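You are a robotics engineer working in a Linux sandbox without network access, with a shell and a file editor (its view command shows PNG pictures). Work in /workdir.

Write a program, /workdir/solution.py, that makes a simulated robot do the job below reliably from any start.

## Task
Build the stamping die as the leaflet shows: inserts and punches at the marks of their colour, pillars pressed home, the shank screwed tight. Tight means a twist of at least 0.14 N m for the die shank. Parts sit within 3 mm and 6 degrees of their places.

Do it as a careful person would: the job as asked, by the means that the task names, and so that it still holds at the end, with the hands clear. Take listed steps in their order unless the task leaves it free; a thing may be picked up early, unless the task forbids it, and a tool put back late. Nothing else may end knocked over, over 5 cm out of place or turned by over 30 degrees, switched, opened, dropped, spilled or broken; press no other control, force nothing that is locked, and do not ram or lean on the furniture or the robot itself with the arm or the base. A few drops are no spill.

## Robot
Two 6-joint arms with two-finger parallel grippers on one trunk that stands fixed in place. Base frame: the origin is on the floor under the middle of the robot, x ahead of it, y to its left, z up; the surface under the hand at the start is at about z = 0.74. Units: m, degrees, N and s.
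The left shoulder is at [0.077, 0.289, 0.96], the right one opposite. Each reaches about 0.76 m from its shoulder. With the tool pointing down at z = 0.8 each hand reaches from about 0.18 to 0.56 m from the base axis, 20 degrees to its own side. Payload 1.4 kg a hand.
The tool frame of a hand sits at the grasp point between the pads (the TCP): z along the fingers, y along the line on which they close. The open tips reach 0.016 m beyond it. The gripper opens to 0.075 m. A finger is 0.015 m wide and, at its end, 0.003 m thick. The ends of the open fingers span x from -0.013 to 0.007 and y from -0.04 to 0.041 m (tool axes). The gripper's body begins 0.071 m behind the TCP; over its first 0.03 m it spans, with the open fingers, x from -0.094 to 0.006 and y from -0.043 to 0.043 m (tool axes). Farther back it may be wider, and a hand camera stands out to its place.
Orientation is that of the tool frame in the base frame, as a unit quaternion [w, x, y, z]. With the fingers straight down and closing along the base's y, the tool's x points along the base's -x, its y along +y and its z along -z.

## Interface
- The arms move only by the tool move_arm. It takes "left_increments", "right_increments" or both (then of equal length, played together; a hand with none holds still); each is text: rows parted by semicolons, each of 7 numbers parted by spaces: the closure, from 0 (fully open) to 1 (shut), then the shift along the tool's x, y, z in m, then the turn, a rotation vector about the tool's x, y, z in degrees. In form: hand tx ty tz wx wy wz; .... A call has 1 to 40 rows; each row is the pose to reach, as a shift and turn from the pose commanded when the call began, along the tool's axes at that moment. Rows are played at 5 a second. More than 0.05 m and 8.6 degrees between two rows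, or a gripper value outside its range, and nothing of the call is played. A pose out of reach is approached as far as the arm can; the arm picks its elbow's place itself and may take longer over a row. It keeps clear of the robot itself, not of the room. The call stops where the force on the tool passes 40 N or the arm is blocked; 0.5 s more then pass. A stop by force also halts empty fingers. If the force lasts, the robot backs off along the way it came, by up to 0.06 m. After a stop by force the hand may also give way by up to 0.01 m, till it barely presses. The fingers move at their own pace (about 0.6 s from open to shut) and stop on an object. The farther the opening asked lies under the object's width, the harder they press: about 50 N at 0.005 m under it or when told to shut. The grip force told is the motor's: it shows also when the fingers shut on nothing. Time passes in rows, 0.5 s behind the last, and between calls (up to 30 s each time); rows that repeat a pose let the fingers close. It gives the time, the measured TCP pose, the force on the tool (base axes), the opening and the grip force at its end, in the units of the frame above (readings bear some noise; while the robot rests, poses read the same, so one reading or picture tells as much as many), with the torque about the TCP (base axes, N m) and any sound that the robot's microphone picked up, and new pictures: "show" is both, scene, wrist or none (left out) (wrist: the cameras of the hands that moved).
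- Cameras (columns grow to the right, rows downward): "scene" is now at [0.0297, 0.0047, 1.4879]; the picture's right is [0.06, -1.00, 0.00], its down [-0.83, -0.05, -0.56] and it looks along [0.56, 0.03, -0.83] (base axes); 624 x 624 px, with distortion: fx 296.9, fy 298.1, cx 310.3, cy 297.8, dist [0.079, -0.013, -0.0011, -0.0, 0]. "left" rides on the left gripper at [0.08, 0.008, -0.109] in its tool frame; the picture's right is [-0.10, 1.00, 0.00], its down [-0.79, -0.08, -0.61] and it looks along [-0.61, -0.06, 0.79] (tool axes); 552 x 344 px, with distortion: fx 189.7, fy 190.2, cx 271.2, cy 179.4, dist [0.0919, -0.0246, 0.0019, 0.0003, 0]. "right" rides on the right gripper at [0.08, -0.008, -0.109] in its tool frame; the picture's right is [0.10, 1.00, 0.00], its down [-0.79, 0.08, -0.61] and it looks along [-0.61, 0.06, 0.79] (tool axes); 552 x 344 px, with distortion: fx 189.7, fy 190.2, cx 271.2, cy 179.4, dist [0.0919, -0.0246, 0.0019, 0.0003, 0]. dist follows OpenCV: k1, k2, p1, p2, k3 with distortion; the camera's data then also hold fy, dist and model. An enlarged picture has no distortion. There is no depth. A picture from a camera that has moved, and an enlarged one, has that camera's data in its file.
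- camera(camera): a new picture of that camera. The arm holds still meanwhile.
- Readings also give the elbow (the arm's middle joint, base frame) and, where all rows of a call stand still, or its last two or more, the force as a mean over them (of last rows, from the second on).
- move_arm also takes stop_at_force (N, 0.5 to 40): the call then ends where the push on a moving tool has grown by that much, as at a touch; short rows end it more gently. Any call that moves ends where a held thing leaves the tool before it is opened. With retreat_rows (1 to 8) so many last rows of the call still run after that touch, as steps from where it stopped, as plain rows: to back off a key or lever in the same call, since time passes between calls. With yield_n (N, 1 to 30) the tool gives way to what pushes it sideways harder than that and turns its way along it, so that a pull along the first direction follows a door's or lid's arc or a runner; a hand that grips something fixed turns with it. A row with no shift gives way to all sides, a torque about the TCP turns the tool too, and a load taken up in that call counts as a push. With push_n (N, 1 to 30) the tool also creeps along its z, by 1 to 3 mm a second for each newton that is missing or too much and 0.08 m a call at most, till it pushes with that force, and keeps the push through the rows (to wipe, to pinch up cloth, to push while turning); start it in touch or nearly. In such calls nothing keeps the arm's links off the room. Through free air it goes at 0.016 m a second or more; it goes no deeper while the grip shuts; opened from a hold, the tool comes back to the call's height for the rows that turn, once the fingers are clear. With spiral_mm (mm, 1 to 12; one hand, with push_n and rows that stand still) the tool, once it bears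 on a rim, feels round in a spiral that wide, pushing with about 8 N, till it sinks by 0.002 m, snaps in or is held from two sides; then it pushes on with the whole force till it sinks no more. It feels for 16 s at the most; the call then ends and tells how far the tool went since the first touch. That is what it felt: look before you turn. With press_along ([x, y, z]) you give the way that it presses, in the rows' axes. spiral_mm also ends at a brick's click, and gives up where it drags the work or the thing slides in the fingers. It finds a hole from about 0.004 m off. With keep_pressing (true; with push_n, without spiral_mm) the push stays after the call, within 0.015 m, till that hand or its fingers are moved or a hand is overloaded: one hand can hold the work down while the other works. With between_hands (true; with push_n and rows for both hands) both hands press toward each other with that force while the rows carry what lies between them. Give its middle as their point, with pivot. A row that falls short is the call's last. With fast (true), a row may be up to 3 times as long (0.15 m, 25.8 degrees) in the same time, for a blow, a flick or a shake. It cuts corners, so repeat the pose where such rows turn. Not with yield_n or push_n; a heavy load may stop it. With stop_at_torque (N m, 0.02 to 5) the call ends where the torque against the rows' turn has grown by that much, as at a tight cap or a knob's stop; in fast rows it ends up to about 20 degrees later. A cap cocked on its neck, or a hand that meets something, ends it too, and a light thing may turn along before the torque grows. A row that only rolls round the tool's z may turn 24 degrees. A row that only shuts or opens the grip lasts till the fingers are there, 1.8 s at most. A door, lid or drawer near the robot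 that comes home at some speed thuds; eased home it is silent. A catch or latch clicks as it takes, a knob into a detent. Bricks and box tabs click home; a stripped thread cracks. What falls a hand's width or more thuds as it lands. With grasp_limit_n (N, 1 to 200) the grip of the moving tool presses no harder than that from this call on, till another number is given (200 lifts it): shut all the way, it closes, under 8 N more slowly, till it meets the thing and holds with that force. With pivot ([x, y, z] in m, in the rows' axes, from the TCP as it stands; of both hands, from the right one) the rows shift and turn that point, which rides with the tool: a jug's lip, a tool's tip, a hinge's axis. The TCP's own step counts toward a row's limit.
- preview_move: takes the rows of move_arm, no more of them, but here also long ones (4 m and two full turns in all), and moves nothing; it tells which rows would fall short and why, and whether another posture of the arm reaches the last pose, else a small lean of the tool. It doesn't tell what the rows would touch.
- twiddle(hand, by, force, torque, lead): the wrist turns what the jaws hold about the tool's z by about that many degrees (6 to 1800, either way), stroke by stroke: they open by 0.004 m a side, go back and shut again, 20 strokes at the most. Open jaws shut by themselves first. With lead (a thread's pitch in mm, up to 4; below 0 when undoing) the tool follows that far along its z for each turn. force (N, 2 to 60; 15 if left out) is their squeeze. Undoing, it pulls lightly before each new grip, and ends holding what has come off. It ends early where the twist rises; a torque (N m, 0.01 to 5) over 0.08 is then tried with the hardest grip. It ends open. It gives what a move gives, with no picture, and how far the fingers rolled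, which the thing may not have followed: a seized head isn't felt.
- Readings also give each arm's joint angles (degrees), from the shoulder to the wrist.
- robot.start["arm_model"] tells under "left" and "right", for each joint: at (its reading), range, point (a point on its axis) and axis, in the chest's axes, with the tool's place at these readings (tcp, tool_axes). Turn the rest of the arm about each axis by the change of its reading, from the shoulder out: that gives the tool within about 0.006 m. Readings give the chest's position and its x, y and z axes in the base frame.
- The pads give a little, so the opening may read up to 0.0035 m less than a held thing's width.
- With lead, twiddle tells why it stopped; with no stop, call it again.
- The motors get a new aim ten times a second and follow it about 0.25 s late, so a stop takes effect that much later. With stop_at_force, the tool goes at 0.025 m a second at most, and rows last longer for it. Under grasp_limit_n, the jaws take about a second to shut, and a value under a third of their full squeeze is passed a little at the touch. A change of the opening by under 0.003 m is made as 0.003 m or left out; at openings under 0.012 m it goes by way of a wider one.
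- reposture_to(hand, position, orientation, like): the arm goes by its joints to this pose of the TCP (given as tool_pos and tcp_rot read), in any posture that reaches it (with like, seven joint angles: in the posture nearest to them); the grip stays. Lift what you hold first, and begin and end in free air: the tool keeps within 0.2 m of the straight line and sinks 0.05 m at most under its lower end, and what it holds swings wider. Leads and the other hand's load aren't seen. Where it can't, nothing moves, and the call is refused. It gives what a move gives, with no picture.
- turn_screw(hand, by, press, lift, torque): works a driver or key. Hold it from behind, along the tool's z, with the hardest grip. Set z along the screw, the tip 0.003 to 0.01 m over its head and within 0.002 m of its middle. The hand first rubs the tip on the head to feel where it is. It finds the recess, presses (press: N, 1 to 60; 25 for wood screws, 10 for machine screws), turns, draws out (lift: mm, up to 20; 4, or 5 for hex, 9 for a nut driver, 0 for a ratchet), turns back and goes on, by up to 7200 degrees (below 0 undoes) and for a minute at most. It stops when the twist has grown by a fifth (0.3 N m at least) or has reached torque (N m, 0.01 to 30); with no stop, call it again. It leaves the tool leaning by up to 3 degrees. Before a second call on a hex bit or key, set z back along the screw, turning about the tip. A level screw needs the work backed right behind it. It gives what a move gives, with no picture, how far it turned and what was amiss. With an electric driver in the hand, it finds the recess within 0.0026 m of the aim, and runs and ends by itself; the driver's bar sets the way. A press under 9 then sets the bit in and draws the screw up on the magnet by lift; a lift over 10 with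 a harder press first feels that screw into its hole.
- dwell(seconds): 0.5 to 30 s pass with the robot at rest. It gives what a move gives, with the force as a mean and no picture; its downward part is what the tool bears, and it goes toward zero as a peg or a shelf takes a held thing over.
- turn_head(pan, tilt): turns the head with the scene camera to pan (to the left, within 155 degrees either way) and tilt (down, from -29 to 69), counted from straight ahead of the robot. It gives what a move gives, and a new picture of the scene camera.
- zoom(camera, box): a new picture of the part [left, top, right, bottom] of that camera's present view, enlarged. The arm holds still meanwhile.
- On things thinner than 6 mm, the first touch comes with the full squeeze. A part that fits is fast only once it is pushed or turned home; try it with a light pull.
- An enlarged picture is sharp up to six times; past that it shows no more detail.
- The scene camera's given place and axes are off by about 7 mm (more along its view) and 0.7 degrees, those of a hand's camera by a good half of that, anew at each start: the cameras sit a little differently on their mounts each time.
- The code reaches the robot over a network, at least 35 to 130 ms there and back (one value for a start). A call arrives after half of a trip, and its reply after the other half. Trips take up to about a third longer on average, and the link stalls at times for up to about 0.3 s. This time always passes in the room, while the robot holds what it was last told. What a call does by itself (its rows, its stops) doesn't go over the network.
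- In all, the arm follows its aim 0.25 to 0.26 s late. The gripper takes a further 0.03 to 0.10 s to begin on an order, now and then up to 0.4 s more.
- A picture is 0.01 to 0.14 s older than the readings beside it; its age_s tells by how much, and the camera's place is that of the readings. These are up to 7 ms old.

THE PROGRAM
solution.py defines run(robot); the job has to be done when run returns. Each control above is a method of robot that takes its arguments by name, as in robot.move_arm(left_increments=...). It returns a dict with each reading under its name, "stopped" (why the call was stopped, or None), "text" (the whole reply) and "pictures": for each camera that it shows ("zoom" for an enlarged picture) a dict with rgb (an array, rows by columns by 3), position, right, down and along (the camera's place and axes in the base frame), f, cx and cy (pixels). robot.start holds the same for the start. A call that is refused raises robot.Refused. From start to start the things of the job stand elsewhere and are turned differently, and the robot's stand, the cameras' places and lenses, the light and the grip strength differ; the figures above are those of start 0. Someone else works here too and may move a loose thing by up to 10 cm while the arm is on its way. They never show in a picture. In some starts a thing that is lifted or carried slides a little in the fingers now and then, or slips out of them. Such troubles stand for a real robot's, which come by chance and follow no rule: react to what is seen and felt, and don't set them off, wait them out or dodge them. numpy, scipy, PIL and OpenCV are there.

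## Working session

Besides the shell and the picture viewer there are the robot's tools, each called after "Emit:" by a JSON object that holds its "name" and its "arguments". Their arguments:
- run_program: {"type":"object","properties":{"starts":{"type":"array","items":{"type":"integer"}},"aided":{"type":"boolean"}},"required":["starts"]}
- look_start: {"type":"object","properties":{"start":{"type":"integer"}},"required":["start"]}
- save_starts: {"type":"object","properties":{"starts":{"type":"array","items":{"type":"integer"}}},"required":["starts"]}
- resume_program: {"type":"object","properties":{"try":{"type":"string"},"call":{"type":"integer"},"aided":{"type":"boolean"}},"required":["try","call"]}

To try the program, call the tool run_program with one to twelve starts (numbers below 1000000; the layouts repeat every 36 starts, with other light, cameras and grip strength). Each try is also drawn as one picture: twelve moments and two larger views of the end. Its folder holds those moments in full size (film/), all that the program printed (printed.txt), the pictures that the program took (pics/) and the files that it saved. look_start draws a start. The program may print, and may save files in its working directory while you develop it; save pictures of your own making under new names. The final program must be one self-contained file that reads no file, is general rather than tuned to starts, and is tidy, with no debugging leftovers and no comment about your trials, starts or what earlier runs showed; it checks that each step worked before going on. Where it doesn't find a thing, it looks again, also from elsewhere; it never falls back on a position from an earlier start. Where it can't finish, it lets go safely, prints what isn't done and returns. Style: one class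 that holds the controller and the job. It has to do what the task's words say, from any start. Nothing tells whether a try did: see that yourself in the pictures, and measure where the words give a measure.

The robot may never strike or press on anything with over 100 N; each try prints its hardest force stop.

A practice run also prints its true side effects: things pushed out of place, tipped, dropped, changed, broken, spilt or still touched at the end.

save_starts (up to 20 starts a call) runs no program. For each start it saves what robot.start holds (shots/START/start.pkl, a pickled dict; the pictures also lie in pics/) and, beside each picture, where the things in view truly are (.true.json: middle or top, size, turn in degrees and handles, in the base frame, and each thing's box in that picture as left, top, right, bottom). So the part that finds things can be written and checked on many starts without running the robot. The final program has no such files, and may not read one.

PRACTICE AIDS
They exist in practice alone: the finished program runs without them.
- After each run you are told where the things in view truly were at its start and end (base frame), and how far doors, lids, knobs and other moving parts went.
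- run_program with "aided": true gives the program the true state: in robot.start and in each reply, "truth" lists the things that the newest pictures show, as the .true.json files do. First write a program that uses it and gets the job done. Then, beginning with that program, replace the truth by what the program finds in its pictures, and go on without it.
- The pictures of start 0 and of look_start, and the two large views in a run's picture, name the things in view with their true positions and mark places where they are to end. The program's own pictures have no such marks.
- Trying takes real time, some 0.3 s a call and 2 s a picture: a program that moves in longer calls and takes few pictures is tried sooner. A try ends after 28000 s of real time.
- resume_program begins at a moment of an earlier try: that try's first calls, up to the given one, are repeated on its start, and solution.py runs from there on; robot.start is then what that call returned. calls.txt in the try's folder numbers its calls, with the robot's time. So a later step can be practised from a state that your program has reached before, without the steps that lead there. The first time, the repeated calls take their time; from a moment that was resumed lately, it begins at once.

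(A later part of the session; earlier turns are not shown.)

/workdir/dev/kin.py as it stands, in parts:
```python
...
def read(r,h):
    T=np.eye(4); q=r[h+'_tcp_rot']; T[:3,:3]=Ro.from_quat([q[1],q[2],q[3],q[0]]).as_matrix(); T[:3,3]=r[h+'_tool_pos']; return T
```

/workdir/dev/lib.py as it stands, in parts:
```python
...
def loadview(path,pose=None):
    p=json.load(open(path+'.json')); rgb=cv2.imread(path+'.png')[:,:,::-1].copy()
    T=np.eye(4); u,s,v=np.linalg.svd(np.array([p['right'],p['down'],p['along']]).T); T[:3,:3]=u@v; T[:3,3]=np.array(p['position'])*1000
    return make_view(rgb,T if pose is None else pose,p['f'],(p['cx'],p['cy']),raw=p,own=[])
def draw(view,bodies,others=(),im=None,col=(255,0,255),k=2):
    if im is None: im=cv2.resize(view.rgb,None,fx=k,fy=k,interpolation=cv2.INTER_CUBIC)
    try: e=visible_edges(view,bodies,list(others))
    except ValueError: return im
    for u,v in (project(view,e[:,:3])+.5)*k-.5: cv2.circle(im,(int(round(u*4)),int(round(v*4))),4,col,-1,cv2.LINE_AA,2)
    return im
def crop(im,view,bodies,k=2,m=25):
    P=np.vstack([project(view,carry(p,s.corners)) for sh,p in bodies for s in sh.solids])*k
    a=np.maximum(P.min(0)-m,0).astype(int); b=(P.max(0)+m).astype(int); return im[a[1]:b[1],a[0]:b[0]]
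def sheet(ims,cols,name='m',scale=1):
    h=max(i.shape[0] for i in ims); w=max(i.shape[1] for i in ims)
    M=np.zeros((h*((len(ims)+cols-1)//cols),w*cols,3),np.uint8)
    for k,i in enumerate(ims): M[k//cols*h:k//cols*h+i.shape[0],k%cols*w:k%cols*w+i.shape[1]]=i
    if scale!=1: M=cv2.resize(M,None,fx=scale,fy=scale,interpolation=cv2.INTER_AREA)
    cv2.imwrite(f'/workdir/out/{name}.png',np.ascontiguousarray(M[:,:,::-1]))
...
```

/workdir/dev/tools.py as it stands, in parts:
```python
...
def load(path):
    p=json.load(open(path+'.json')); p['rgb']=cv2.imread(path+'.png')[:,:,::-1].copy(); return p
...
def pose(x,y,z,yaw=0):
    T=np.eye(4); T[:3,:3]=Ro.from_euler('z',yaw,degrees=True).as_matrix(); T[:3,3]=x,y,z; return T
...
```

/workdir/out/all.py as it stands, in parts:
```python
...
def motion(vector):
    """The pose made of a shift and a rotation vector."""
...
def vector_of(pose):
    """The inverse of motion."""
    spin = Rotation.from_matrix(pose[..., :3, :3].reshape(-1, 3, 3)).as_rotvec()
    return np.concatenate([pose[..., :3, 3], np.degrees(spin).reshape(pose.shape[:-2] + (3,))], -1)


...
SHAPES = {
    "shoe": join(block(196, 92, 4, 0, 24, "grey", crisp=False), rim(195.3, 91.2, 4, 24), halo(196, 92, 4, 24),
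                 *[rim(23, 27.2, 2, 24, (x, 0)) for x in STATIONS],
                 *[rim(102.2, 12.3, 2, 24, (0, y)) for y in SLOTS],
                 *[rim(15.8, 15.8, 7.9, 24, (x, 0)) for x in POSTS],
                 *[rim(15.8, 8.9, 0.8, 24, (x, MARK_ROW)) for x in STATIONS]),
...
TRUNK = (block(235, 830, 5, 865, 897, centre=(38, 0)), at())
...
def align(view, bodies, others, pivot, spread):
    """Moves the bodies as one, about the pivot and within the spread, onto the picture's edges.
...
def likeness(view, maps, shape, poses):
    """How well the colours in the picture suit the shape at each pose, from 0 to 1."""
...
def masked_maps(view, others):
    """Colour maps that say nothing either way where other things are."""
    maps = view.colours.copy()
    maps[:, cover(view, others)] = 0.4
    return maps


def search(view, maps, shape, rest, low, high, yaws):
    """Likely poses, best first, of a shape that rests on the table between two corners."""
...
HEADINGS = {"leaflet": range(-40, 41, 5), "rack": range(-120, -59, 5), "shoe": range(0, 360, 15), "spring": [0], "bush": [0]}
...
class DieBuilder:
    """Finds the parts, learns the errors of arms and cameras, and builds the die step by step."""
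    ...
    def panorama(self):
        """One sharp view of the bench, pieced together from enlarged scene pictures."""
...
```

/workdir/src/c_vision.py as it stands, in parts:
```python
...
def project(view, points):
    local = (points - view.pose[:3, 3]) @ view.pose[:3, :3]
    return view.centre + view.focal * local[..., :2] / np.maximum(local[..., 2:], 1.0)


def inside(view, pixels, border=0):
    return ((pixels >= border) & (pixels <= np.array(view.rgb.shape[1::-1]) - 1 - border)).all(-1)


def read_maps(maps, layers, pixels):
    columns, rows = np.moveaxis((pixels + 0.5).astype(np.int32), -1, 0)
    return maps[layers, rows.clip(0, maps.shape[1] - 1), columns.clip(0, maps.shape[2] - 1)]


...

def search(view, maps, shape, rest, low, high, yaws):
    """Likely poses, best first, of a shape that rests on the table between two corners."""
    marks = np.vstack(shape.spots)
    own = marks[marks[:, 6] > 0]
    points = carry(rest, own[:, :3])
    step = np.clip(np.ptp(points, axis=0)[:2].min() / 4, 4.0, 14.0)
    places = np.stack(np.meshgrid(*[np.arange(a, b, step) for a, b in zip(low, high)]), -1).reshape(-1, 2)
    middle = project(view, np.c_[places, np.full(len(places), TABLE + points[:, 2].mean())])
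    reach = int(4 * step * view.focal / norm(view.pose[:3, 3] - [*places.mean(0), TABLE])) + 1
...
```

```bash
cd /workdir && cat src/d_robot.py; cat dev/lib.py; cat dev/t7.py
```

```text
# ---------------------------------------------------------------- the robot and the job

STIFFNESS = np.array([80.0, 80.0, 80.0, 15.0, 15.0, 15.0])  # N m for each radian
FRICTION = np.array([0.17, 0.35, 0.25, 0.25, 0.15, 0.2])  # degrees that a joint stays behind its aim
OPEN = 75.0
HEADINGS = {"leaflet": range(-40, 41, 5), "rack": range(-120, -59, 5), "shoe": range(0, 360, 15), "spring": [0], "bush": [0]}
LOOSE = ("stripper", "top plate", "holder", "guide", "guide", "spring", "spring", "bush", "bush",
         "red insert", "yellow insert", "blue insert", "grey insert")


def read_pose(position, matrix):
    left, _, right = np.linalg.svd(matrix)
    pose = at(*1000 * np.asarray(position))
    pose[:3, :3] = left @ right
    return pose


def camera_pose(picture):
    return read_pose(picture["position"], np.transpose([picture["right"], picture["down"], picture["along"]]))


def make_view(rgb, pose, focal, centre, **more):
    smooth = cv2.GaussianBlur(rgb.astype(np.float32), (0, 0), 0.7)
    return Record(rgb=rgb, smooth=smooth, colours=colour_maps(smooth), edges=edge_maps(smooth),
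                  pose=pose, focal=focal, centre=np.asarray(centre), **more)


def body(part):
    return SHAPES[part.kind], part.pose


def corners_of(bodies):
    return np.vstack([carry(pose, piece.corners) for shape, pose in bodies for piece in shape.solids])


def upright(pose):
    """A frame at the same place and heading whose z is vertical."""
    return at(*pose[:3, 3], yaw=heading(pose))


def eased(count):
    """Shares of a way, with a gentle start and end."""
    share = np.arange(1, count + 1) / count
    return share - 0.6 * np.sin(2 * np.pi * share) / (2 * np.pi)


class DieBuilder:
    """Finds the parts, learns the errors of arms and cameras, and builds the die step by step."""

    def __init__(self, robot):
        self.robot = robot
        self.reading = robot.start
        self.lenses = {name: {key: value for key, value in picture.items() if key != "rgb"} | {"size": picture["rgb"].shape[1::-1]}
                       for name, picture in robot.start["pictures"].items()}
        self.scene_error = np.eye(4)
        self.scene_pose = camera_pose(self.lenses["scene"])
        self.arms = {}
        for hand in SHOULDERS:
            mount = inv(self.read_tool(hand)) @ camera_pose(self.lenses[hand])
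            self.arms[hand] = Record(mount=mount, eye=mount, offsets=np.zeros(6), tip=np.eye(4), opening=OPEN, held=None,
                                     aim=self.joints(hand), lag=np.array([-FRICTION, FRICTION]), force=np.zeros(3))
        self.parts = []
        self.sightings = []
        self.landmarks = []

    # ---- where the hands are

    def read_tool(self, hand):
        matrix = Rotation.from_quat(np.roll(self.reading[hand + "_tcp_rot"], -1)).as_matrix()
        return read_pose(self.reading[hand + "_tool_pos"], matrix)

    def joints(self, hand):
        return inverse(hand, self.read_tool(hand))

    def tool(self, hand, joints=None):
        """The true pose of the tool at these joint readings, by default the present ones."""
        arm = self.arms[hand]
        return forward(hand, (self.joints(hand) if joints is None else joints) + arm.offsets) @ arm.tip

    def joints_for(self, hand, pose):
        arm = self.arms[hand]
        return inverse(hand, pose @ inv(arm.tip)) - arm.offsets

    def width(self, hand):
        return 1000 * self.reading[hand + "_opening"]

    # ---- moving

    def play(self, hand, aims, **options):
        """Sends joint aims as rows; tells why the arm stopped, if it did."""
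        arm = self.arms[hand]
        for first in range(0, len(aims), 24):
            chunk = np.asarray(aims[first:first + 24])
            steps = vector_of(inv(forward(hand, arm.aim)) @ forward(hand, chunk)) * [1e-3, 1e-3, 1e-3, 1, 1, 1]
            text = ";".join(" ".join(f"{value:.6f}" for value in (1 - arm.opening / OPEN, *step)) for step in steps)
            self.reading = self.robot.move_arm(**{hand + "_increments": text}, **options)
            arm.aim = chunk[-1]
            if self.reading["stopped"]:
                arm.aim = self.joints(hand)
                return self.reading["stopped"]
        return None

    def give(self, hand, joints, force):
        """How far the joints give while the tool exerts this force."""
        torque = (jacobian(hand, joints)[..., :3] * np.asarray(force)[..., None, :]).sum(-1) / 1000
        return np.degrees(torque / STIFFNESS)

    def follow(self, hand, path, force=None, free=True):
        """Takes the joints along a path, allowing for friction and for the force that the tool is to exert."""
        arm = self.arms[hand]
        force = arm.force if force is None else np.asarray(force, float)
        place = self.joints(hand)
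        lag = np.clip(arm.aim - place - self.give(hand, place, arm.force), *arm.lag)
        side, lags = np.zeros(6, int), []
        for joints in path:
            side = np.where(np.abs(joints - place) > 0.03, np.sign(joints - place), side).astype(int)
            place = np.where(np.abs(joints - place) > 0.03, joints, place)
            lags.append(np.where(side, arm.lag[(side + 1) // 2, range(6)], lag))
        forces = np.linspace(arm.force, force, len(path) + 1)[1:]
        arm.force = force
        stopped = self.play(hand, self.limited(hand, path + self.give(hand, path, forces) + lags))
        if free and not stopped:
            miss = np.clip(path[-1] - self.joints(hand), -1, 1) * np.abs(side)
            arm.lag += miss * np.where([side < 0, side > 0], 0.6, 0.25)
            middle, half = arm.lag.mean(0), np.clip(np.diff(arm.lag, axis=0)[0] / 2, 0.3 * FRICTION, 2 * FRICTION)
            arm.lag = np.array([middle - half, middle + half])
        return stopped

    def limited(self, hand, aims):
        """The aims, with more put in wherever a step would be too long for one row."""
        aims = np.vstack([self.arms[hand].aim, aims])
        poses = forward(hand, aims)
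        steps = vector_of(inv(poses[:-1]) @ poses[1:])
        counts = np.maximum(norm(steps[:, :3], axis=1) / 45, norm(steps[:, 3:], axis=1) / 6.5).astype(int) + 1
        return np.vstack([np.linspace(a, b, count + 1)[1:] for a, b, count in zip(aims, aims[1:], counts)])

    def line(self, hand, start, goal, pace):
        """Joints along a straight way of the tool, at so many mm a row."""
        way = vector_of(inv(start) @ goal)
        count = int(max(norm(way[:3]), 6 * norm(way[3:])) / pace) + 2
        return self.joints_for(hand, start @ motion(eased(count)[:, None] * way))

    def glide(self, hand, goal, pace=8.0, force=None, free=True):
        path = self.line(hand, self.tool(hand), goal, pace)
        if slack(path).min() < -4:
            raise RuntimeError("a straight move leaves the arm's reach")
        return self.follow(hand, path, force, free)

    def miss(self, hand, goal, point=(0, 0, 0)):
        """How far a point that rides with the tool is from where the goal would have it."""
        return (carry(self.tool(hand), [point]) - carry(goal, [point]))[0]

    def set_opening(self, hand, opening):
        arm = self.arms[hand]
        arm.opening = float(np.clip(opening, 0, OPEN))
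        return self.play(hand, [arm.aim])

    # ---- keeping clear

    def obstacles(self, *leave_out):
        return [TRUNK] + [body(part) for part in self.parts
                          if part.pose is not None and part.state != "held" and all(part is not p for p in leave_out)]

    def hand_skin(self, hand, opening=None):
        arm = self.arms[hand]
        points = [PALM_SKIN, skin(fingers(self.width(hand) if opening is None else opening), 5)]
        if arm.held and opening is None:
            points.append(carry(arm.grip, skin(SHAPES[arm.held.kind], 7)))
        return np.vstack(points)

    def routes(self, hand, start, goal):
        """Joint paths from start to goal, from the direct one to ones that draw up and in at both ends."""
        def drawn(joints, rise):
            pose = self.tool(hand, joints)
            inward = unit((SHOULDERS[hand] - pose[:3, 3]) * [1, 1, 0])
            options = self.joints_for(hand, at(*(rise * UP + np.arange(0, 200, 20)[:, None] * inward).T) @ pose)
            return options[np.argmax(slack(options) > 3)] if (slack(options) > 3).any() else joints

        low = min(self.tool(hand, joints)[2, 3] for joints in (start, goal))
        for height in (None, low + 40, low + 80, 915, 955, 1000, 1050):
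            stops = [start, goal]
            if height:
                stops[1:1] = [drawn(joints, max(height - self.tool(hand, joints)[2, 3], 0)) for joints in stops]
            lengths = np.cumsum([0] + [np.abs((b - a) * [1, 1, 0.8, 0.6, 0.6, 0.6]).max() + 1e-3 for a, b in zip(stops, stops[1:])])
            way = eased(int(lengths[-1] / 2.6) + 2) * lengths[-1]
            yield np.transpose([np.interp(way, lengths, column) for column in np.transpose(stops)])

    def travel(self, hand, goal):
        """Goes to a pose through free air."""
        start, end = self.joints(hand), self.joints_for(hand, goal)
        if slack(end) < -2:
            raise RuntimeError("a pose is out of reach")
        points, obstacles = self.hand_skin(hand), self.obstacles()

        def gap(path):
            cloud = carry(self.tool(hand, path), points)
            return min(clearance(cloud, obstacles), cloud[..., 2].min() - TABLE)

        wanted = min(18, 0.8 * gap(np.array([start, end])))
        best, widest = None, -np.inf
        for path in self.routes(hand, start, end):
            room = gap(path)
            if room > widest:
                best, widest = path, room
            if room >= wanted:
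                break
        if widest < min(wanted, 2):
            raise RuntimeError("there is no free way to a pose")
        return self.follow(hand, best)

    def park(self, hand):
        side = np.sign(SHOULDERS[hand][1])
        goal = at(130, side * 590, 1000) @ pointing(side * 50, 0)
        if norm(self.miss(hand, goal)) > 30:
            self.travel(hand, goal)

    # ---- looking

    def look(self, camera, points):
        """An enlarged view that takes in the points."""
        lens = self.lenses[camera]
        pose = self.scene_pose @ self.scene_error if camera == "scene" else self.tool(camera) @ self.arms[camera].eye
        local = carry(inv(pose), points)
        flat = local[:, :2] / np.maximum(local[:, 2:], 20)
        bend = 1 + lens["dist"][0] * np.minimum((flat**2).sum(1, keepdims=True), 1.5)
        size = np.array(lens["size"])
        pixels = np.clip(lens["f"] * flat * bend + [lens["cx"], lens["cy"]], 0, size)
        half = size / 2 * np.clip((np.ptp(pixels, axis=0) / size).max() * 1.1, 1 / 6, 1)
        middle = np.clip((pixels.min(0) + pixels.max(0)) / 2, half, size - half)
        box = [int(value) for value in np.r_[middle - half, middle + half].round()]
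        picture = self.robot.zoom(camera=camera, box=box)["pictures"]["zoom"]
        if camera == "scene":
            source = camera_pose(picture)
            pose, own = source @ self.scene_error, [TRUNK] + [(PALM, self.tool(hand)) for hand in self.arms]
        else:
            source = inverse(camera, camera_pose(picture) @ inv(self.arms[camera].mount))
            tool = self.tool(camera, source)
            pose, own = tool @ self.arms[camera].eye, [(fingers(self.width(camera)), tool), (Record(solids=PALM.solids[:1]), tool)]
        return make_view(picture["rgb"], pose, picture["f"], (picture["cx"], picture["cy"]), camera=camera, source=source, own=own)

    def panorama(self):
        """One sharp view of the bench, pieced together from enlarged scene pictures."""
        tiles = [self.look("scene", outline(560, 470, 0, TABLE, (460, y))) for y in (-340, 120, 580)]
        whole = Record(**vars(tiles[1]))
        whole.focal, whole.centre = 850.0, np.zeros(2)
        border = project(whole, outline(640, 1420, 0, TABLE, (480, 120)))
        whole.centre = -border.min(0)
        size = tuple(int(value) for value in np.ptp(border, axis=0))
        rgb = np.zeros((*size[::-1], 3), np.uint8)
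        for tile in tiles[::2] + tiles[1:2]:
            zoom = whole.focal / tile.focal
            warp = np.c_[zoom * np.eye(2), whole.centre - zoom * tile.centre]
            cv2.warpAffine(tile.rgb, warp, size, rgb, cv2.INTER_LINEAR, cv2.BORDER_TRANSPARENT)
        return make_view(rgb, whole.pose, whole.focal, whole.centre, camera="scene", source=whole.source, own=whole.own)

    def detect(self, view, kind, others, low, high, spread=(2, 2, 1.5, 0.4, 0.4, 4)):
        """The best match for a thing that stands on the table between two corners, or None."""
        shape, others = SHAPES[kind], others + view.own
        maps = masked_maps(view, others)
        found = search(view, maps, shape, np.eye(4), low, high, HEADINGS.get(kind, range(0, 180, 15)))
        matches = []
        for score, pose in found[:4]:
            if score > max(0.85 * found[0][0], 0.5):
                fit = align(view, [(shape, pose)], others, pose, spread)
                fit.pose = fit.move @ pose
                fit.likeness = likeness(view, maps, shape, fit.pose)
                matches.append(fit)
        best = max(matches, key=lambda fit: fit.likeness + fit.support, default=None)
        return best if best and best.likeness > 0.55 and best.support > 0.35 else None

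"""dev: load the src pieces into one namespace + drawing helpers"""
import glob,json,pickle,time,sys
exec(compile(''.join(open(f).read() for f in sorted(glob.glob('/workdir/src/[a-z]_*.py'))),'/workdir/out/all.py','exec'))
open('/workdir/out/all.py','w').write(''.join(open(f).read() for f in sorted(glob.glob('/workdir/src/[a-z]_*.py'))))
np.set_printoptions(precision=2,suppress=True,linewidth=190)
def loadview(path,pose=None):
    p=json.load(open(path+'.json')); rgb=cv2.imread(path+'.png')[:,:,::-1].copy()
    T=np.eye(4); u,s,v=np.linalg.svd(np.array([p['right'],p['down'],p['along']]).T); T[:3,:3]=u@v; T[:3,3]=np.array(p['position'])*1000
    return make_view(rgb,T if pose is None else pose,p['f'],(p['cx'],p['cy']),raw=p,own=[])
def draw(view,bodies,others=(),im=None,col=(255,0,255),k=2):
    if im is None: im=cv2.resize(view.rgb,None,fx=k,fy=k,interpolation=cv2.INTER_CUBIC)
    try: e=visible_edges(view,bodies,list(others))
    except ValueError: return im
    for u,v in (project(view,e[:,:3])+.5)*k-.5: cv2.circle(im,(int(round(u*4)),int(round(v*4))),4,col,-1,cv2.LINE_AA,2)
    return im
def crop(im,view,bodies,k=2,m=25):
    P=np.vstack([project(view,carry(p,s.corners)) for sh,p in bodies for s in sh.solids])*k
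    a=np.maximum(P.min(0)-m,0).astype(int); b=(P.max(0)+m).astype(int); return im[a[1]:b[1],a[0]:b[0]]
def sheet(ims,cols,name='m',scale=1):
    h=max(i.shape[0] for i in ims); w=max(i.shape[1] for i in ims)
    M=np.zeros((h*((len(ims)+cols-1)//cols),w*cols,3),np.uint8)
    for k,i in enumerate(ims): M[k//cols*h:k//cols*h+i.shape[0],k%cols*w:k%cols*w+i.shape[1]]=i
    if scale!=1: M=cv2.resize(M,None,fx=scale,fy=scale,interpolation=cv2.INTER_AREA)
    cv2.imwrite(f'/workdir/out/{name}.png',np.ascontiguousarray(M[:,:,::-1]))
def label(im,t):
    im=np.ascontiguousarray(im); cv2.putText(im,t,(4,18),0,.55,(255,255,0),1,cv2.LINE_AA); return im
def rectify(view,P,w,h,res=10,step=5):
    xs=(np.arange(int(w*res))+.5)/res-w/2; ys=h/2-(np.arange(int(h*res))+.5)/res
    X,Y=np.meshgrid(xs,ys); uv=project(view,carry(P,np.stack([X,Y,X*0],-1).reshape(-1,3))).reshape(*X.shape,2).astype(np.float32)
    im=cv2.remap(view.rgb,uv,None,cv2.INTER_CUBIC)
    for x in range(-int(w/2//step)*step,int(w/2)+1,step):
        for y in range(-int(h/2//step)*step,int(h/2)+1,step):
            cv2.drawMarker(im,(int((x+w/2)*res),int((h/2-y)*res)),(255,0,255) if x*y==0 else (255,255,0),0,5)
    return im
from lib import *
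class Fake:
    def __init__(s,n): s.n=n; s.start=pickle.load(open(f'/workdir/shots/{n}/start.pkl','rb')); s.k=[6,5,4]
    def zoom(s,camera,box):
        f=f'/workdir/runs/008_start{s.n}/pics/{s.k.pop(0):03d}_zoom'; v=loadview(f); return {'pictures':{'zoom':dict(v.raw,rgb=v.rgb)}}
ims=[]
for n in map(int,sys.argv[1:]):
    t=time.time(); b=DieBuilder(Fake(n)); v=b.panorama(); v.own=[TRUNK]; found=[]; out=[]
    for k in('leaflet','rack','shoe')+LOOSE:
        t1=time.time(); r=b.detect(v,k,found,(150,-600),(800,820),(3,3,5,.7,.7,3))
        if r: found.append((SHAPES[k],r.pose))
        out.append(f"{k[:5]} {r.likeness:.2f}/{r.support:.2f}" if r else k+' NONE')
    print(n,round(time.time()-t,1),*out,sep=' | ')
    ims.append(draw(v,found,[TRUNK],k=1)[:,150:-150])
sheet(ims,1)
```

View /workdir/start0/pics/000_scene.png

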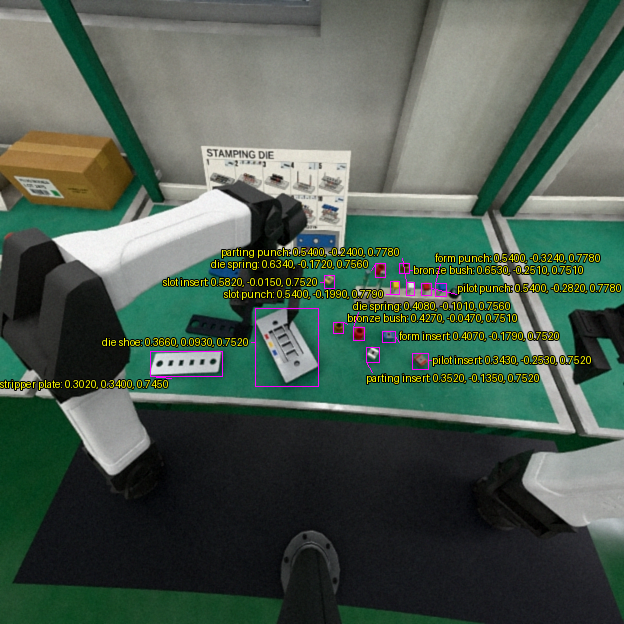

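```bash
cd /workdir && cat dev/ex.py dev/cal0.py dev/t1.py dev/t3.py; cat solution.py; ls runs/008_start0/pics; ls shots/0 shots/0/pics; python3 -c "
import json;d=json.load(open('shots/0/pics/000_scene.true.json'));print(json.dumps(d)[:2500])"
```

```text
import numpy as np, pickle, time
from kin import *; from tools import *; from reach import ik
class Ex:
    def __init__(s,robot):
        s.r=robot; s.log=[]; s.last=robot.start; s.n=0; s.rec('start',robot.start); s.n=0
    def rec(s,tag,r):
        s.n+=1
        d={k:v for k,v in r.items() if k not in('pictures','truth','text')}; d['tag']=tag; d['n']=s.n
        d['pictures']={c:{k:v for k,v in p.items() if k!='rgb'} for c,p in r.get('pictures',{}).items()}
        if 'left_tool_pos' in r: s.last=r
        s.log.append(d); return r
    def T(s,p,yaw,tilt=0):
        T=np.eye(4); T[:3,:3]=down(yaw,tilt); T[:3,3]=p; return T
    def rep(s,h,T):
        q=ik(T,1 if h=='left' else -1)
        return s.rec('rep',s.r.reposture_to(hand=h,position=T[:3,3].tolist(),orientation=quat(T[:3,:3]),like=np.insert(q,2,0).tolist()))
    def go(s,h,T,c,n=None,**k):
        D=inv(read(s.last,h))@T; v=np.r_[D[:3,3],Ro.from_matrix(D[:3,:3]).as_rotvec(degrees=True)]
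        n=n or int(max(np.linalg.norm(v[:3])/.02,np.linalg.norm(v[3:])/5))+1
        return s.rows(h,[np.r_[c,v*(i+1)/n] for i in range(n)],**k)
    def rows(s,h,rows,**k):
        r=s.rec('move',s.r.move_arm(**{h+'_increments':';'.join(' '.join(f'{x:.5f}' for x in row) for row in rows)},**k))
        print(s.n,r['time_s'],r[h+'_tool_pos'],r[h+'_tcp_rot'],r[h+'_contact_force'],r[h+'_torque'],r[h+'_opening'],r[h+'_gripper_force'],r['stopped'])
        return r
    def zoom(s,cam,box): return s.rec('zoom',s.r.zoom(camera=cam,box=[int(b) for b in box]))['pictures']['zoom']
    def zoomat(s,cam,P,w):
        p=s.rec('cam',s.r.camera(camera=cam))['pictures'][cam]; u,v=proj(p,ap(inv(camT(p)),np.array(P))); H,W=p['rgb'].shape[:2]; h=w*H/W
        u=np.clip(u,w/2,W-w/2); v=np.clip(v,h/2,H-h/2)
        z=s.zoom(cam,[u-w/2,v-h/2,u+w/2,v+h/2]); print('zoom',s.n,P); return z
    def save(s): pickle.dump(s.log,open('log.pkl','wb'))
from tools import *; from kin import *; from reach import ik; import pickle
st=pickle.load(open('/workdir/runs/005_start0/log.pkl','rb'))[0]; out=pickle.load(open('/workdir/out/005_start0.pkl','rb'))
ARM={h:Arm(st['arm_model'][h]) for h in('left','right')}
def model(h,q,Cr,x):
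    A=ARM[h]; F=A.fk(q); return A.fk(q+x[:6])@ex(np.r_[x[6:9]/1000,np.radians(x[9:12])])@inv(F)@Cr
def f(x):
    r=[]; B=pose(.366+x[24]/1000,.093+x[25]/1000,x[27]/1000,x[26])@pose(-.366,-.093,0)
    for h,l,C,g in out:
        if g<.4: continue
        q=np.array(l[h+'_joint angles'])[IDX]; E=inv(model(h,q,camT(l['pictures'][h]),x[:12] if h=='left' else x[12:24]))@B@C
        r+=list(ap(E,[0,0,.2])*1000-[0,0,200])+list(4*Ro.from_matrix(E[:3,:3]).as_rotvec(degrees=True))
    return np.r_[r,x[:24]*.1,x[24:]*2]
try: X=np.load('/workdir/out/cal0.npy')
except Exception:
    X=least_squares(f,np.zeros(28),loss='soft_l1',f_scale=.7).x; np.save('/workdir/out/cal0.npy',X); print(X.round(2))
MN={h:inv(read(st,h))@camT(st['pictures'][h]) for h in ARM}
def truecam(h,p):
    Cr=camT(p); q=ik(Cr@inv(MN[h]),1 if h=='left' else -1)
    return model(h,q,Cr,X[:12] if h=='left' else X[12:24])
from lib import *
import cal0
for h in('left','right'):
    q=np.array([20,30,80,50,20,40.]); print(inverse(h,forward(h,q)))
d=pickle.load(open('/workdir/shots/0/start.pkl','rb'))
def tv(n):
    v=loadview(f'/workdir/runs/006_start0/pics/{n:03d}_zoom'); h='right' if n<62 else 'left'
    C=cal0.truecam(h,v.raw); C[:3,3]*=1000; v.pose=C; return v
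if __name__=='__main__':
  ims=[]
  for n,k in((25,'red insert'),(30,'grey insert'),(34,'spring'),(38,'bush'),(66,'stripper'),(70,'holder'),(74,'top plate'),(79,'guide'),(83,'shoe')):
    v=tv(n); t=time.time(); ray=v.pose[:3,:3]@[*((np.array([276,173])-v.centre)/v.focal),1]; c=v.pose[:3,3]+ray*(755-v.pose[2,3])/ray[2]
    L=search(v,v.colours,SHAPES[k],np.eye(4),c[:2]-60,c[:2]+60); t1=time.time()-t
    P=L[0][1]; r=align(v,[(SHAPES[k],P)],[],P,[2,2,1.2,.4,.4,4]); Q=r.move@P
    print(k,[round(l[0],2) for l in L[:6]],vector_of(P),vector_of(Q),round(r.support,2),round(t1,2),round(time.time()-t-t1,2))
    ims.append(draw(v,[(SHAPES[k],Q)]))
  sheet(ims,3,scale=.6)
from lib import *
def toolpose(r,h):
    T=np.eye(4); q=r[h+'_tcp_rot']; T[:3,:3]=Rotation.from_quat([q[1],q[2],q[3],q[0]]).as_matrix(); T[:3,3]=np.array(r[h+'_tool_pos'])*1000; return T
def campose(p):
    T=np.eye(4); u,s,v=np.linalg.svd(np.array([p['right'],p['down'],p['along']]).T); T[:3,:3]=u@v; T[:3,3]=np.array(p['position'])*1000; return T
MS={'left':[],'right':[]}
for s in range(18):
    d=pickle.load(open(f'/workdir/shots/{s}/start.pkl','rb'))
    for h in MS: MS[h].append(vector_of(inv(toolpose(d,h))@campose(d['pictures'][h])))
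    if __name__=='__main__': print(s,d['pictures']['left']['f'],d['pictures']['scene']['f'],MS['left'][-1],end=' | ' if s%2==0 else '\n')
M={h:motion(np.mean(MS[h],0)) for h in MS}
if __name__=='__main__':
    ims=[]
    for s in range(9):
        for n,h in((7,'left'),(8,'right')):
            v=loadview(f'/workdir/runs/008_start{s}/pics/{n:03d}_zoom',M[h]); ims.append(draw(v,[(fingers(74.9),np.eye(4))],k=1))
    sheet(ims,4,scale=.85)
import sys; sys.path.insert(0,'/workdir/dev')
from ex import *
def run(robot):
    e=Ex(robot); t0=time.time()
    park={'left':[0.15,0.55,1.0],'right':[0.15,-0.55,1.0]}
    for h in park: e.rep(h,e.T(park[h],0))
    e.rec('head',robot.turn_head(pan=0,tilt=55))
    for u in(30,215,400): e.zoom('scene',[u,215,u+210,425])
    for h in park: e.zoom(h,[200,140,344,230])
    rng=np.random.default_rng(0)
    for h,sd in(('right',-1),):
        A=Arm(robot.start['arm_model'][h]); T=e.T([.33,0,.9],45,10); e.rep(h,T); q0=ik(T,sd); qc=q0.copy()
        for i in range(40):
            qn=q0+rng.normal(0,.6,6) if i%2 else qc+rng.normal(0,.3,6)
            mode=0 if i<20 else 1
            if mode==0: Q=[qn,qn]
            else: Q=[qn+np.array([.4,1,1,.8,.8,.8])*a for a in(1,-.75,.55,-.35,.2,0)]
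            rows=[]
            for q in Q:
                D=inv(T)@A.fk(q); rows.append(np.r_[0,D[:3,3],Ro.from_matrix(D[:3,:3]).as_rotvec(degrees=True)])
            e.rec('mv',robot.move_arm(**{h+'_increments':';'.join(' '.join(f'{x:.6f}' for x in row) for row in rows)}))
            T=A.fk(qn); qc=qn; e.log[-1].update(qc=qc,mode=mode,h=h)
    e.save(); print(time.time()-t0)
000_left.json
000_left.png
000_right.json
000_right.png
000_scene.json
000_scene.png
003_scene.json
003_scene.png
004_zoom.json
004_zoom.png
005_zoom.json
005_zoom.png
006_zoom.json
006_zoom.png
007_zoom.json
007_zoom.png
008_zoom.json
008_zoom.png
shots/0:
pics
start.pkl

shots/0/pics:
000_left.json
000_left.png
000_left.true.json
000_right.json
000_right.png
000_right.true.json
000_scene.json
000_scene.png
000_scene.true.json
{"time_s": 0.0, "things": [{"name": "die shoe", "centre": [0.366, 0.093, 0.752], "size": [0.196, 0.092, 0.024], "yaw": -148.0, "tilt": 0, "foot_top_z": [0.74, 0.764], "box": [255, 308, 318, 386]}, {"name": "strip guide", "centre": [0.702, 0.436, 0.754], "size": [0.1, 0.01, 0.028], "yaw": 39.0, "tilt": 0, "foot_top_z": [0.74, 0.768]}, {"name": "die spring", "centre": [0.634, -0.172, 0.756], "size": [0.026, 0.026, 0.032], "yaw": -119.0, "tilt": 0, "foot_top_z": [0.74, 0.772], "box": [375, 263, 385, 277]}, {"name": "bronze bush", "centre": [0.427, -0.047, 0.751], "size": [0.028, 0.028, 0.022], "yaw": 161.0, "tilt": 0, "foot_top_z": [0.74, 0.762], "box": [333, 322, 343, 333]}, {"name": "strip guide", "centre": [0.591, 0.126, 0.754], "size": [0.1, 0.01, 0.028], "yaw": 46.0, "tilt": 0, "foot_top_z": [0.74, 0.768]}, {"name": "die spring", "centre": [0.408, -0.101, 0.756], "size": [0.026, 0.026, 0.032], "yaw": 20.0, "tilt": 0, "foot_top_z": [0.74, 0.772], "box": [353, 327, 364, 340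]}, {"name": "bronze bush", "centre": [0.653, -0.251, 0.751], "size": [0.028, 0.028, 0.022], "yaw": -141.0, "tilt": 0, "foot_top_z": [0.74, 0.762], "box": [399, 263, 409, 273]}, {"name": "pilot insert", "centre": [0.343, -0.253, 0.752], "size": [0.021, 0.025, 0.025], "yaw": 129.0, "tilt": 0, "foot_top_z": [0.74, 0.765], "box": [412, 353, 428, 369]}, {"name": "pilot punch", "centre": [0.54, -0.282, 0.778], "size": [0.015, 0.019, 0.067], "yaw": -90.0, "tilt": 0, "foot_top_z": [0.745, 0.812], "box": [421, 283, 431, 295]}, {"name": "slot insert", "centre": [0.582, -0.015, 0.752], "size": [0.021, 0.025, 0.025], "yaw": 54.0, "tilt": 0, "foot_top_z": [0.74, 0.765], "box": [324, 275, 334, 288]}, {"name": "slot punch", "centre": [0.54, -0.199, 0.779], "size": [0.015, 0.019, 0.067], "yaw": -90.0, "tilt": 1, "foot_top_z": [0.745, 0.812], "box": [390, 281, 399, 294]}, {"name": "form insert", "centre": [0.407, -0.179, 0.752], "size": [0.021, 0.025, 0.025], "yaw": 7.0, "tilt": 0, "foot_top_z": [0.74, 0.765], "box": [382, 331, 395, 342]}, {"name": "form punch", "centre": [0.54, -0.324, 0.778], "size": [0.015, 0.019, 0.067], "yaw": -90.0, "tilt": 0, "foot_top_z": [0.745, 0.812], "box": [435, 283, 446, 296]}, {"name": "parting insert", "centre": [0.352, -0.135, 0.752], "size": [0.021, 0.025, 0.025], "yaw": -119.0, "tilt": 0, "foot_top_z": [0.74, 0.765], "box": [366, 347, 379, 362]}, {"name": "parting punch", "centre": [0.54, -0.24, 0.778], "size": [0.015, 0.019, 0.067], "yaw": -90.0, "tilt": 0, "foot_top
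```

```bash
cd /workdir/dev && cat > t9.py <<'E'
from lib import *
class Fake:
    def __init__(s,n): s.n=n; s.start=pickle.load(open(f'/workdir/shots/{n}/start.pkl','rb')); s.k=[6,5,4]
    def zoom(s,camera,box):
        f=f'/workdir/runs/008_start{s.n}/pics/{s.k.pop(0):03d}_zoom'; v=loadview(f); return {'pictures':{'zoom':dict(v.raw,rgb=v.rgb)}}
ims=[]
for n,k in((0,'holder'),(6,'holder'),(4,'shoe')):
    b=DieBuilder(Fake(n)); v=b.panorama(); v.own=[TRUNK]
    maps=masked_maps(v,[TRUNK])
    L=search(v,maps,SHAPES[k],np.eye(4),(150,-600),(800,820),HEADINGS.get(k,range(0,180,15)))
    for s,p in L[:5]:
        r=align(v,[(SHAPES[k],p)],[TRUNK],p,(3,3,5,.7,.7,3)); print(n,k,round(s,2),vector_of(p),round(r.support,2),likeness(v,maps,SHAPES[k],r.move@p).round(2))
    B=[(SHAPES[k],L[0][1])]
    ims.append(crop(draw(v,B,[TRUNK],k=2),v,B,2,80))
sheet(ims,3)
E
python3 t9.py
```

```text
0 holder 0.99 [417.52 286.61 740.     0.     0.    82.99] 0.71 0.99
0 holder 0.88 [419.94 312.4  740.     0.     0.    83.09] 0.43 0.85
0 holder 0.76 [432.25 283.04 740.     0.     0.    69.28] 0.21 0.75
0 holder 0.7 [228.34  76.33 740.     0.     0.    91.45] 0.26 0.67
0 holder 0.7 [229.35  36.24 740.     0.     0.    94.11] 0.22 0.66
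6 holder 0.89 [345.68 495.93 740.     0.     0.    78.93] 0.48 0.85
6 holder 0.78 [334.38 434.35 740.     0.     0.    79.76] 0.48 0.8
6 holder 0.77 [357.28 466.66 740.     0.     0.    63.99] 0.23 0.76
6 holder 0.73 [354.37 543.02 740.     0.     0.    78.67] 0.33 0.76
6 holder 0.7 [366.39 488.82 740.     0.     0.    61.27] 0.15 0.68
4 shoe 0.72 [675.61 692.71 740.     0.     0.   178.31] 0.24 0.71
4 shoe 0.72 [675.61 692.71 740.     0.     0.    -1.69] 0.25 0.71
4 shoe 0.7 [550.49 693.64 740.     0.     0.    -2.14] 0.24 0.67
4 shoe 0.7 [550.49 693.64 740.     0.     0.   177.86] 0.23 0.66
4 shoe 0.7 [521.21 694.43 740.     0.     0.   177.92] 0.24 0.65
```

View /workdir/out/m.png

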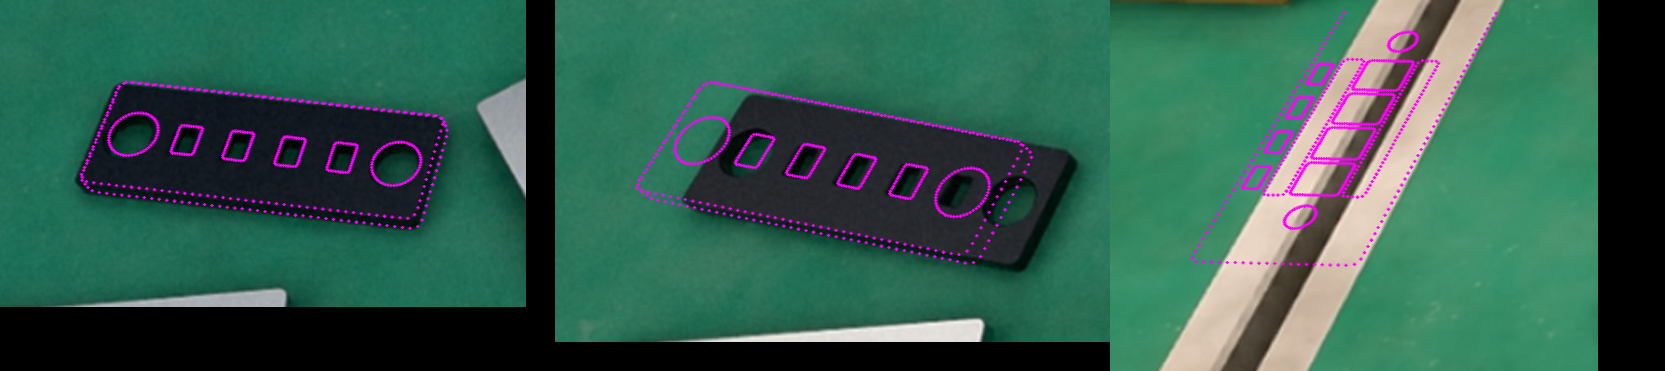

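```bash
cd /workdir && python3 - <<'E'
s=open('src/c_vision.py').read()
i=s.index('def search(')
s=s[:i]+'''def search(view, maps, shape, low, high, yaws):
    """Likely poses, best first, of a shape that stands on the table between two corners."""
    marks = np.vstack(shape.spots)
    own = marks[marks[:, 6] > 0]
    length, width = np.ptp(own[:, :2], axis=0)
    step = np.clip(min(length, width) / 4, 4.0, 14.0)
    places = np.stack(np.meshgrid(*[np.arange(a, b, step) for a, b in zip(low, high)]), -1).reshape(-1, 2)
    middle = project(view, np.c_[places, np.full(len(places), TABLE + own[:, 2].mean())])
    window = int(np.clip(width, 16, 90) * view.focal / norm(view.pose[:3, 3] - [*places.mean(0), TABLE])) + 1
    near = cv2.blur(np.float32(maps[np.bincount(own[:, 6].astype(int)).argmax()] > 0.5), (window, window))
    places = places[inside(view, middle) & (read_maps(near[None], 0, middle) > 0.12)]
    if not len(places):
        return []

    def rate(poses):
        return np.concatenate([likeness(view, maps, shape, poses[k:k + 500]) for k in range(0, len(poses), 500)])

    states = np.vstack([np.c_[places, np.full(len(places), yaw)] for yaw in yaws])
    poses = at(states[:, 0], states[:, 1], TABLE, yaw=states[:, 2])
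    scores, seeds = rate(poses), []
    while len(seeds) < 12 and scores.max() > 0:
        seeds.append(poses[scores.argmax()])
        scores[(np.abs(states - states[scores.argmax()]) < [2.5 * step, 2.5 * step, 38]).all(1)] = 0
    seeds, random = np.array(seeds), np.random.default_rng(0)
    spread = np.array([max(step, length / 6), max(step, width / 6), 0, 0, 0, 15])
    for share in (0.8, 0.6, 0.8, 0.4, 0.6, 0.3, 0.15, 0.06):
        steps = share * spread * random.normal(size=(60, 6)) * (random.random((60, 6)) < 0.6)
        trials = seeds[:, None] @ motion(np.vstack([np.zeros(6), steps]))
        scores = rate(trials.reshape(-1, 4, 4)).reshape(len(seeds), -1)
        seeds = trials[np.arange(len(seeds)), scores.argmax(1)]
    order = np.argsort(-scores.max(1))
    return list(zip(scores.max(1)[order], seeds[order]))


'''
open('src/c_vision.py','w').write(s)
s=open('src/d_robot.py').read()
s=s.replace("search(view, maps, shape, np.eye(4), low,","search(view, maps, shape, low,")
open('src/d_robot.py','w').write(s)
E
cd dev && python3 t7.py 0 1 2 3 4 5 6 7 8
```

```text
0 | 7.6 | leafl 0.86/0.92 | rack 0.70/0.67 | shoe 0.99/0.90 | strip 0.99/0.83 | top p 0.86/0.80 | holde 0.99/0.71 | guide 0.98/0.92 | guide 0.87/0.62 | sprin 0.98/0.95 | sprin 0.93/0.86 | bush 0.88/0.85 | bush 0.88/0.75 | red i 0.91/0.83 | yello 0.90/0.83 | blue  0.99/0.72 | grey  0.99/0.81
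1 | 6.4 | leafl 0.87/0.97 | rack 0.73/0.72 | shoe 0.99/0.91 | strip 0.99/0.91 | top p 0.84/0.88 | holde 0.92/0.90 | guide 0.97/0.65 | guide 0.93/0.83 | sprin 0.96/0.96 | sprin 0.90/0.88 | bush 0.88/0.78 | bush 0.88/0.81 | red i 0.79/0.67 | yello 0.82/0.70 | blue  0.91/0.73 | grey  0.97/0.84
2 | 5.8 | leafl 0.87/0.95 | rack 0.69/0.67 | shoe 0.99/0.95 | strip 0.82/0.81 | top p 0.86/0.89 | holde 0.98/0.80 | guide 0.95/0.85 | guide 0.92/0.88 | sprin 0.97/0.96 | spring NONE | bush 0.88/0.82 | bush 0.85/0.71 | red i 0.91/0.81 | yellow insert NONE | blue  0.91/0.78 | grey  0.92/0.68
3 | 6.6 | leafl 0.86/0.89 | rack 0.74/0.68 | shoe 0.99/0.90 | strip 0.99/0.90 | top p 0.84/0.82 | holde 0.98/0.84 | guide 0.93/0.68 | guide 0.96/0.74 | sprin 0.99/0.90 | sprin 0.97/0.77 | bush 0.85/0.77 | bush 0.88/0.69 | red i 0.79/0.70 | yello 0.84/0.77 | blue  0.88/0.73 | grey  0.98/0.88
4 | 6.5 | leafl 0.84/0.79 | rack 0.63/0.74 | shoe NONE | strip 0.94/0.82 | top p 0.77/0.81 | holde 0.96/0.81 | guide 0.94/0.51 | guide 0.87/0.52 | sprin 0.94/0.89 | sprin 0.95/0.88 | bush 0.88/0.80 | bush 0.95/0.71 | red i 0.86/0.71 | yello 0.76/0.63 | blue  0.90/0.69 | grey  0.99/0.55
5 | 5.7 | leafl 0.87/0.84 | rack 0.72/0.68 | shoe 0.99/0.86 | strip 0.99/0.90 | top p 0.82/0.91 | holde 0.99/0.84 | guide 0.98/0.62 | guide 0.95/0.83 | sprin 0.95/0.87 | sprin 0.89/0.67 | bush 0.85/0.85 | bush 0.88/0.70 | red i 0.86/0.83 | yello 0.88/0.76 | blue  0.95/0.79 | grey  0.97/0.83
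6 | 5.9 | leafl 0.82/0.97 | rack 0.70/0.70 | shoe 0.99/0.93 | strip 0.99/0.87 | top p 0.85/0.85 | holde 0.99/0.82 | guide 0.99/0.72 | guide 0.97/0.87 | sprin 0.97/0.97 | sprin 0.98/0.95 | bush 0.88/0.81 | bush 0.88/0.84 | red i 0.84/0.74 | yello 0.89/0.85 | blue  0.92/0.77 | grey  0.98/0.83
7 | 5.3 | leafl 0.79/0.88 | rack 0.70/0.72 | shoe 0.99/0.90 | strip 0.99/0.88 | top p 0.88/0.80 | holde 0.99/0.67 | guide 0.95/0.86 | guide 0.88/0.63 | sprin 0.98/0.97 | sprin 0.99/0.96 | bush 0.96/0.76 | bush 0.88/0.79 | red i 0.85/0.89 | yello 0.80/0.85 | blue  0.94/0.76 | grey  0.95/0.83
8 | 6.0 | leafl 0.83/0.94 | rack 0.70/0.76 | shoe 0.95/0.89 | strip 0.99/0.74 | top p 0.88/0.80 | holde 0.99/0.75 | guide 0.95/0.64 | guide 0.88/0.86 | sprin 0.99/0.94 | sprin 0.98/0.93 | bush 0.90/0.76 | bush 0.88/0.73 | red i 0.87/0.78 | yello 0.83/0.73 | blue  0.92/0.76 | grey  0.99/0.65
```

```bash
cd /workdir/dev && python3 t7.py 4 >/dev/null; python3 -c "
import json
for t in json.load(open('/workdir/shots/4/pics/000_scene.true.json'))['things'][:1]: print(t)"
```

```text
{'name': 'die shoe', 'centre': [0.367, 0.081, 0.752], 'size': [0.196, 0.092, 0.024], 'yaw': 172.0, 'tilt': 0, 'foot_top_z': [0.74, 0.764], 'box': [272, 275, 310, 333]}
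```

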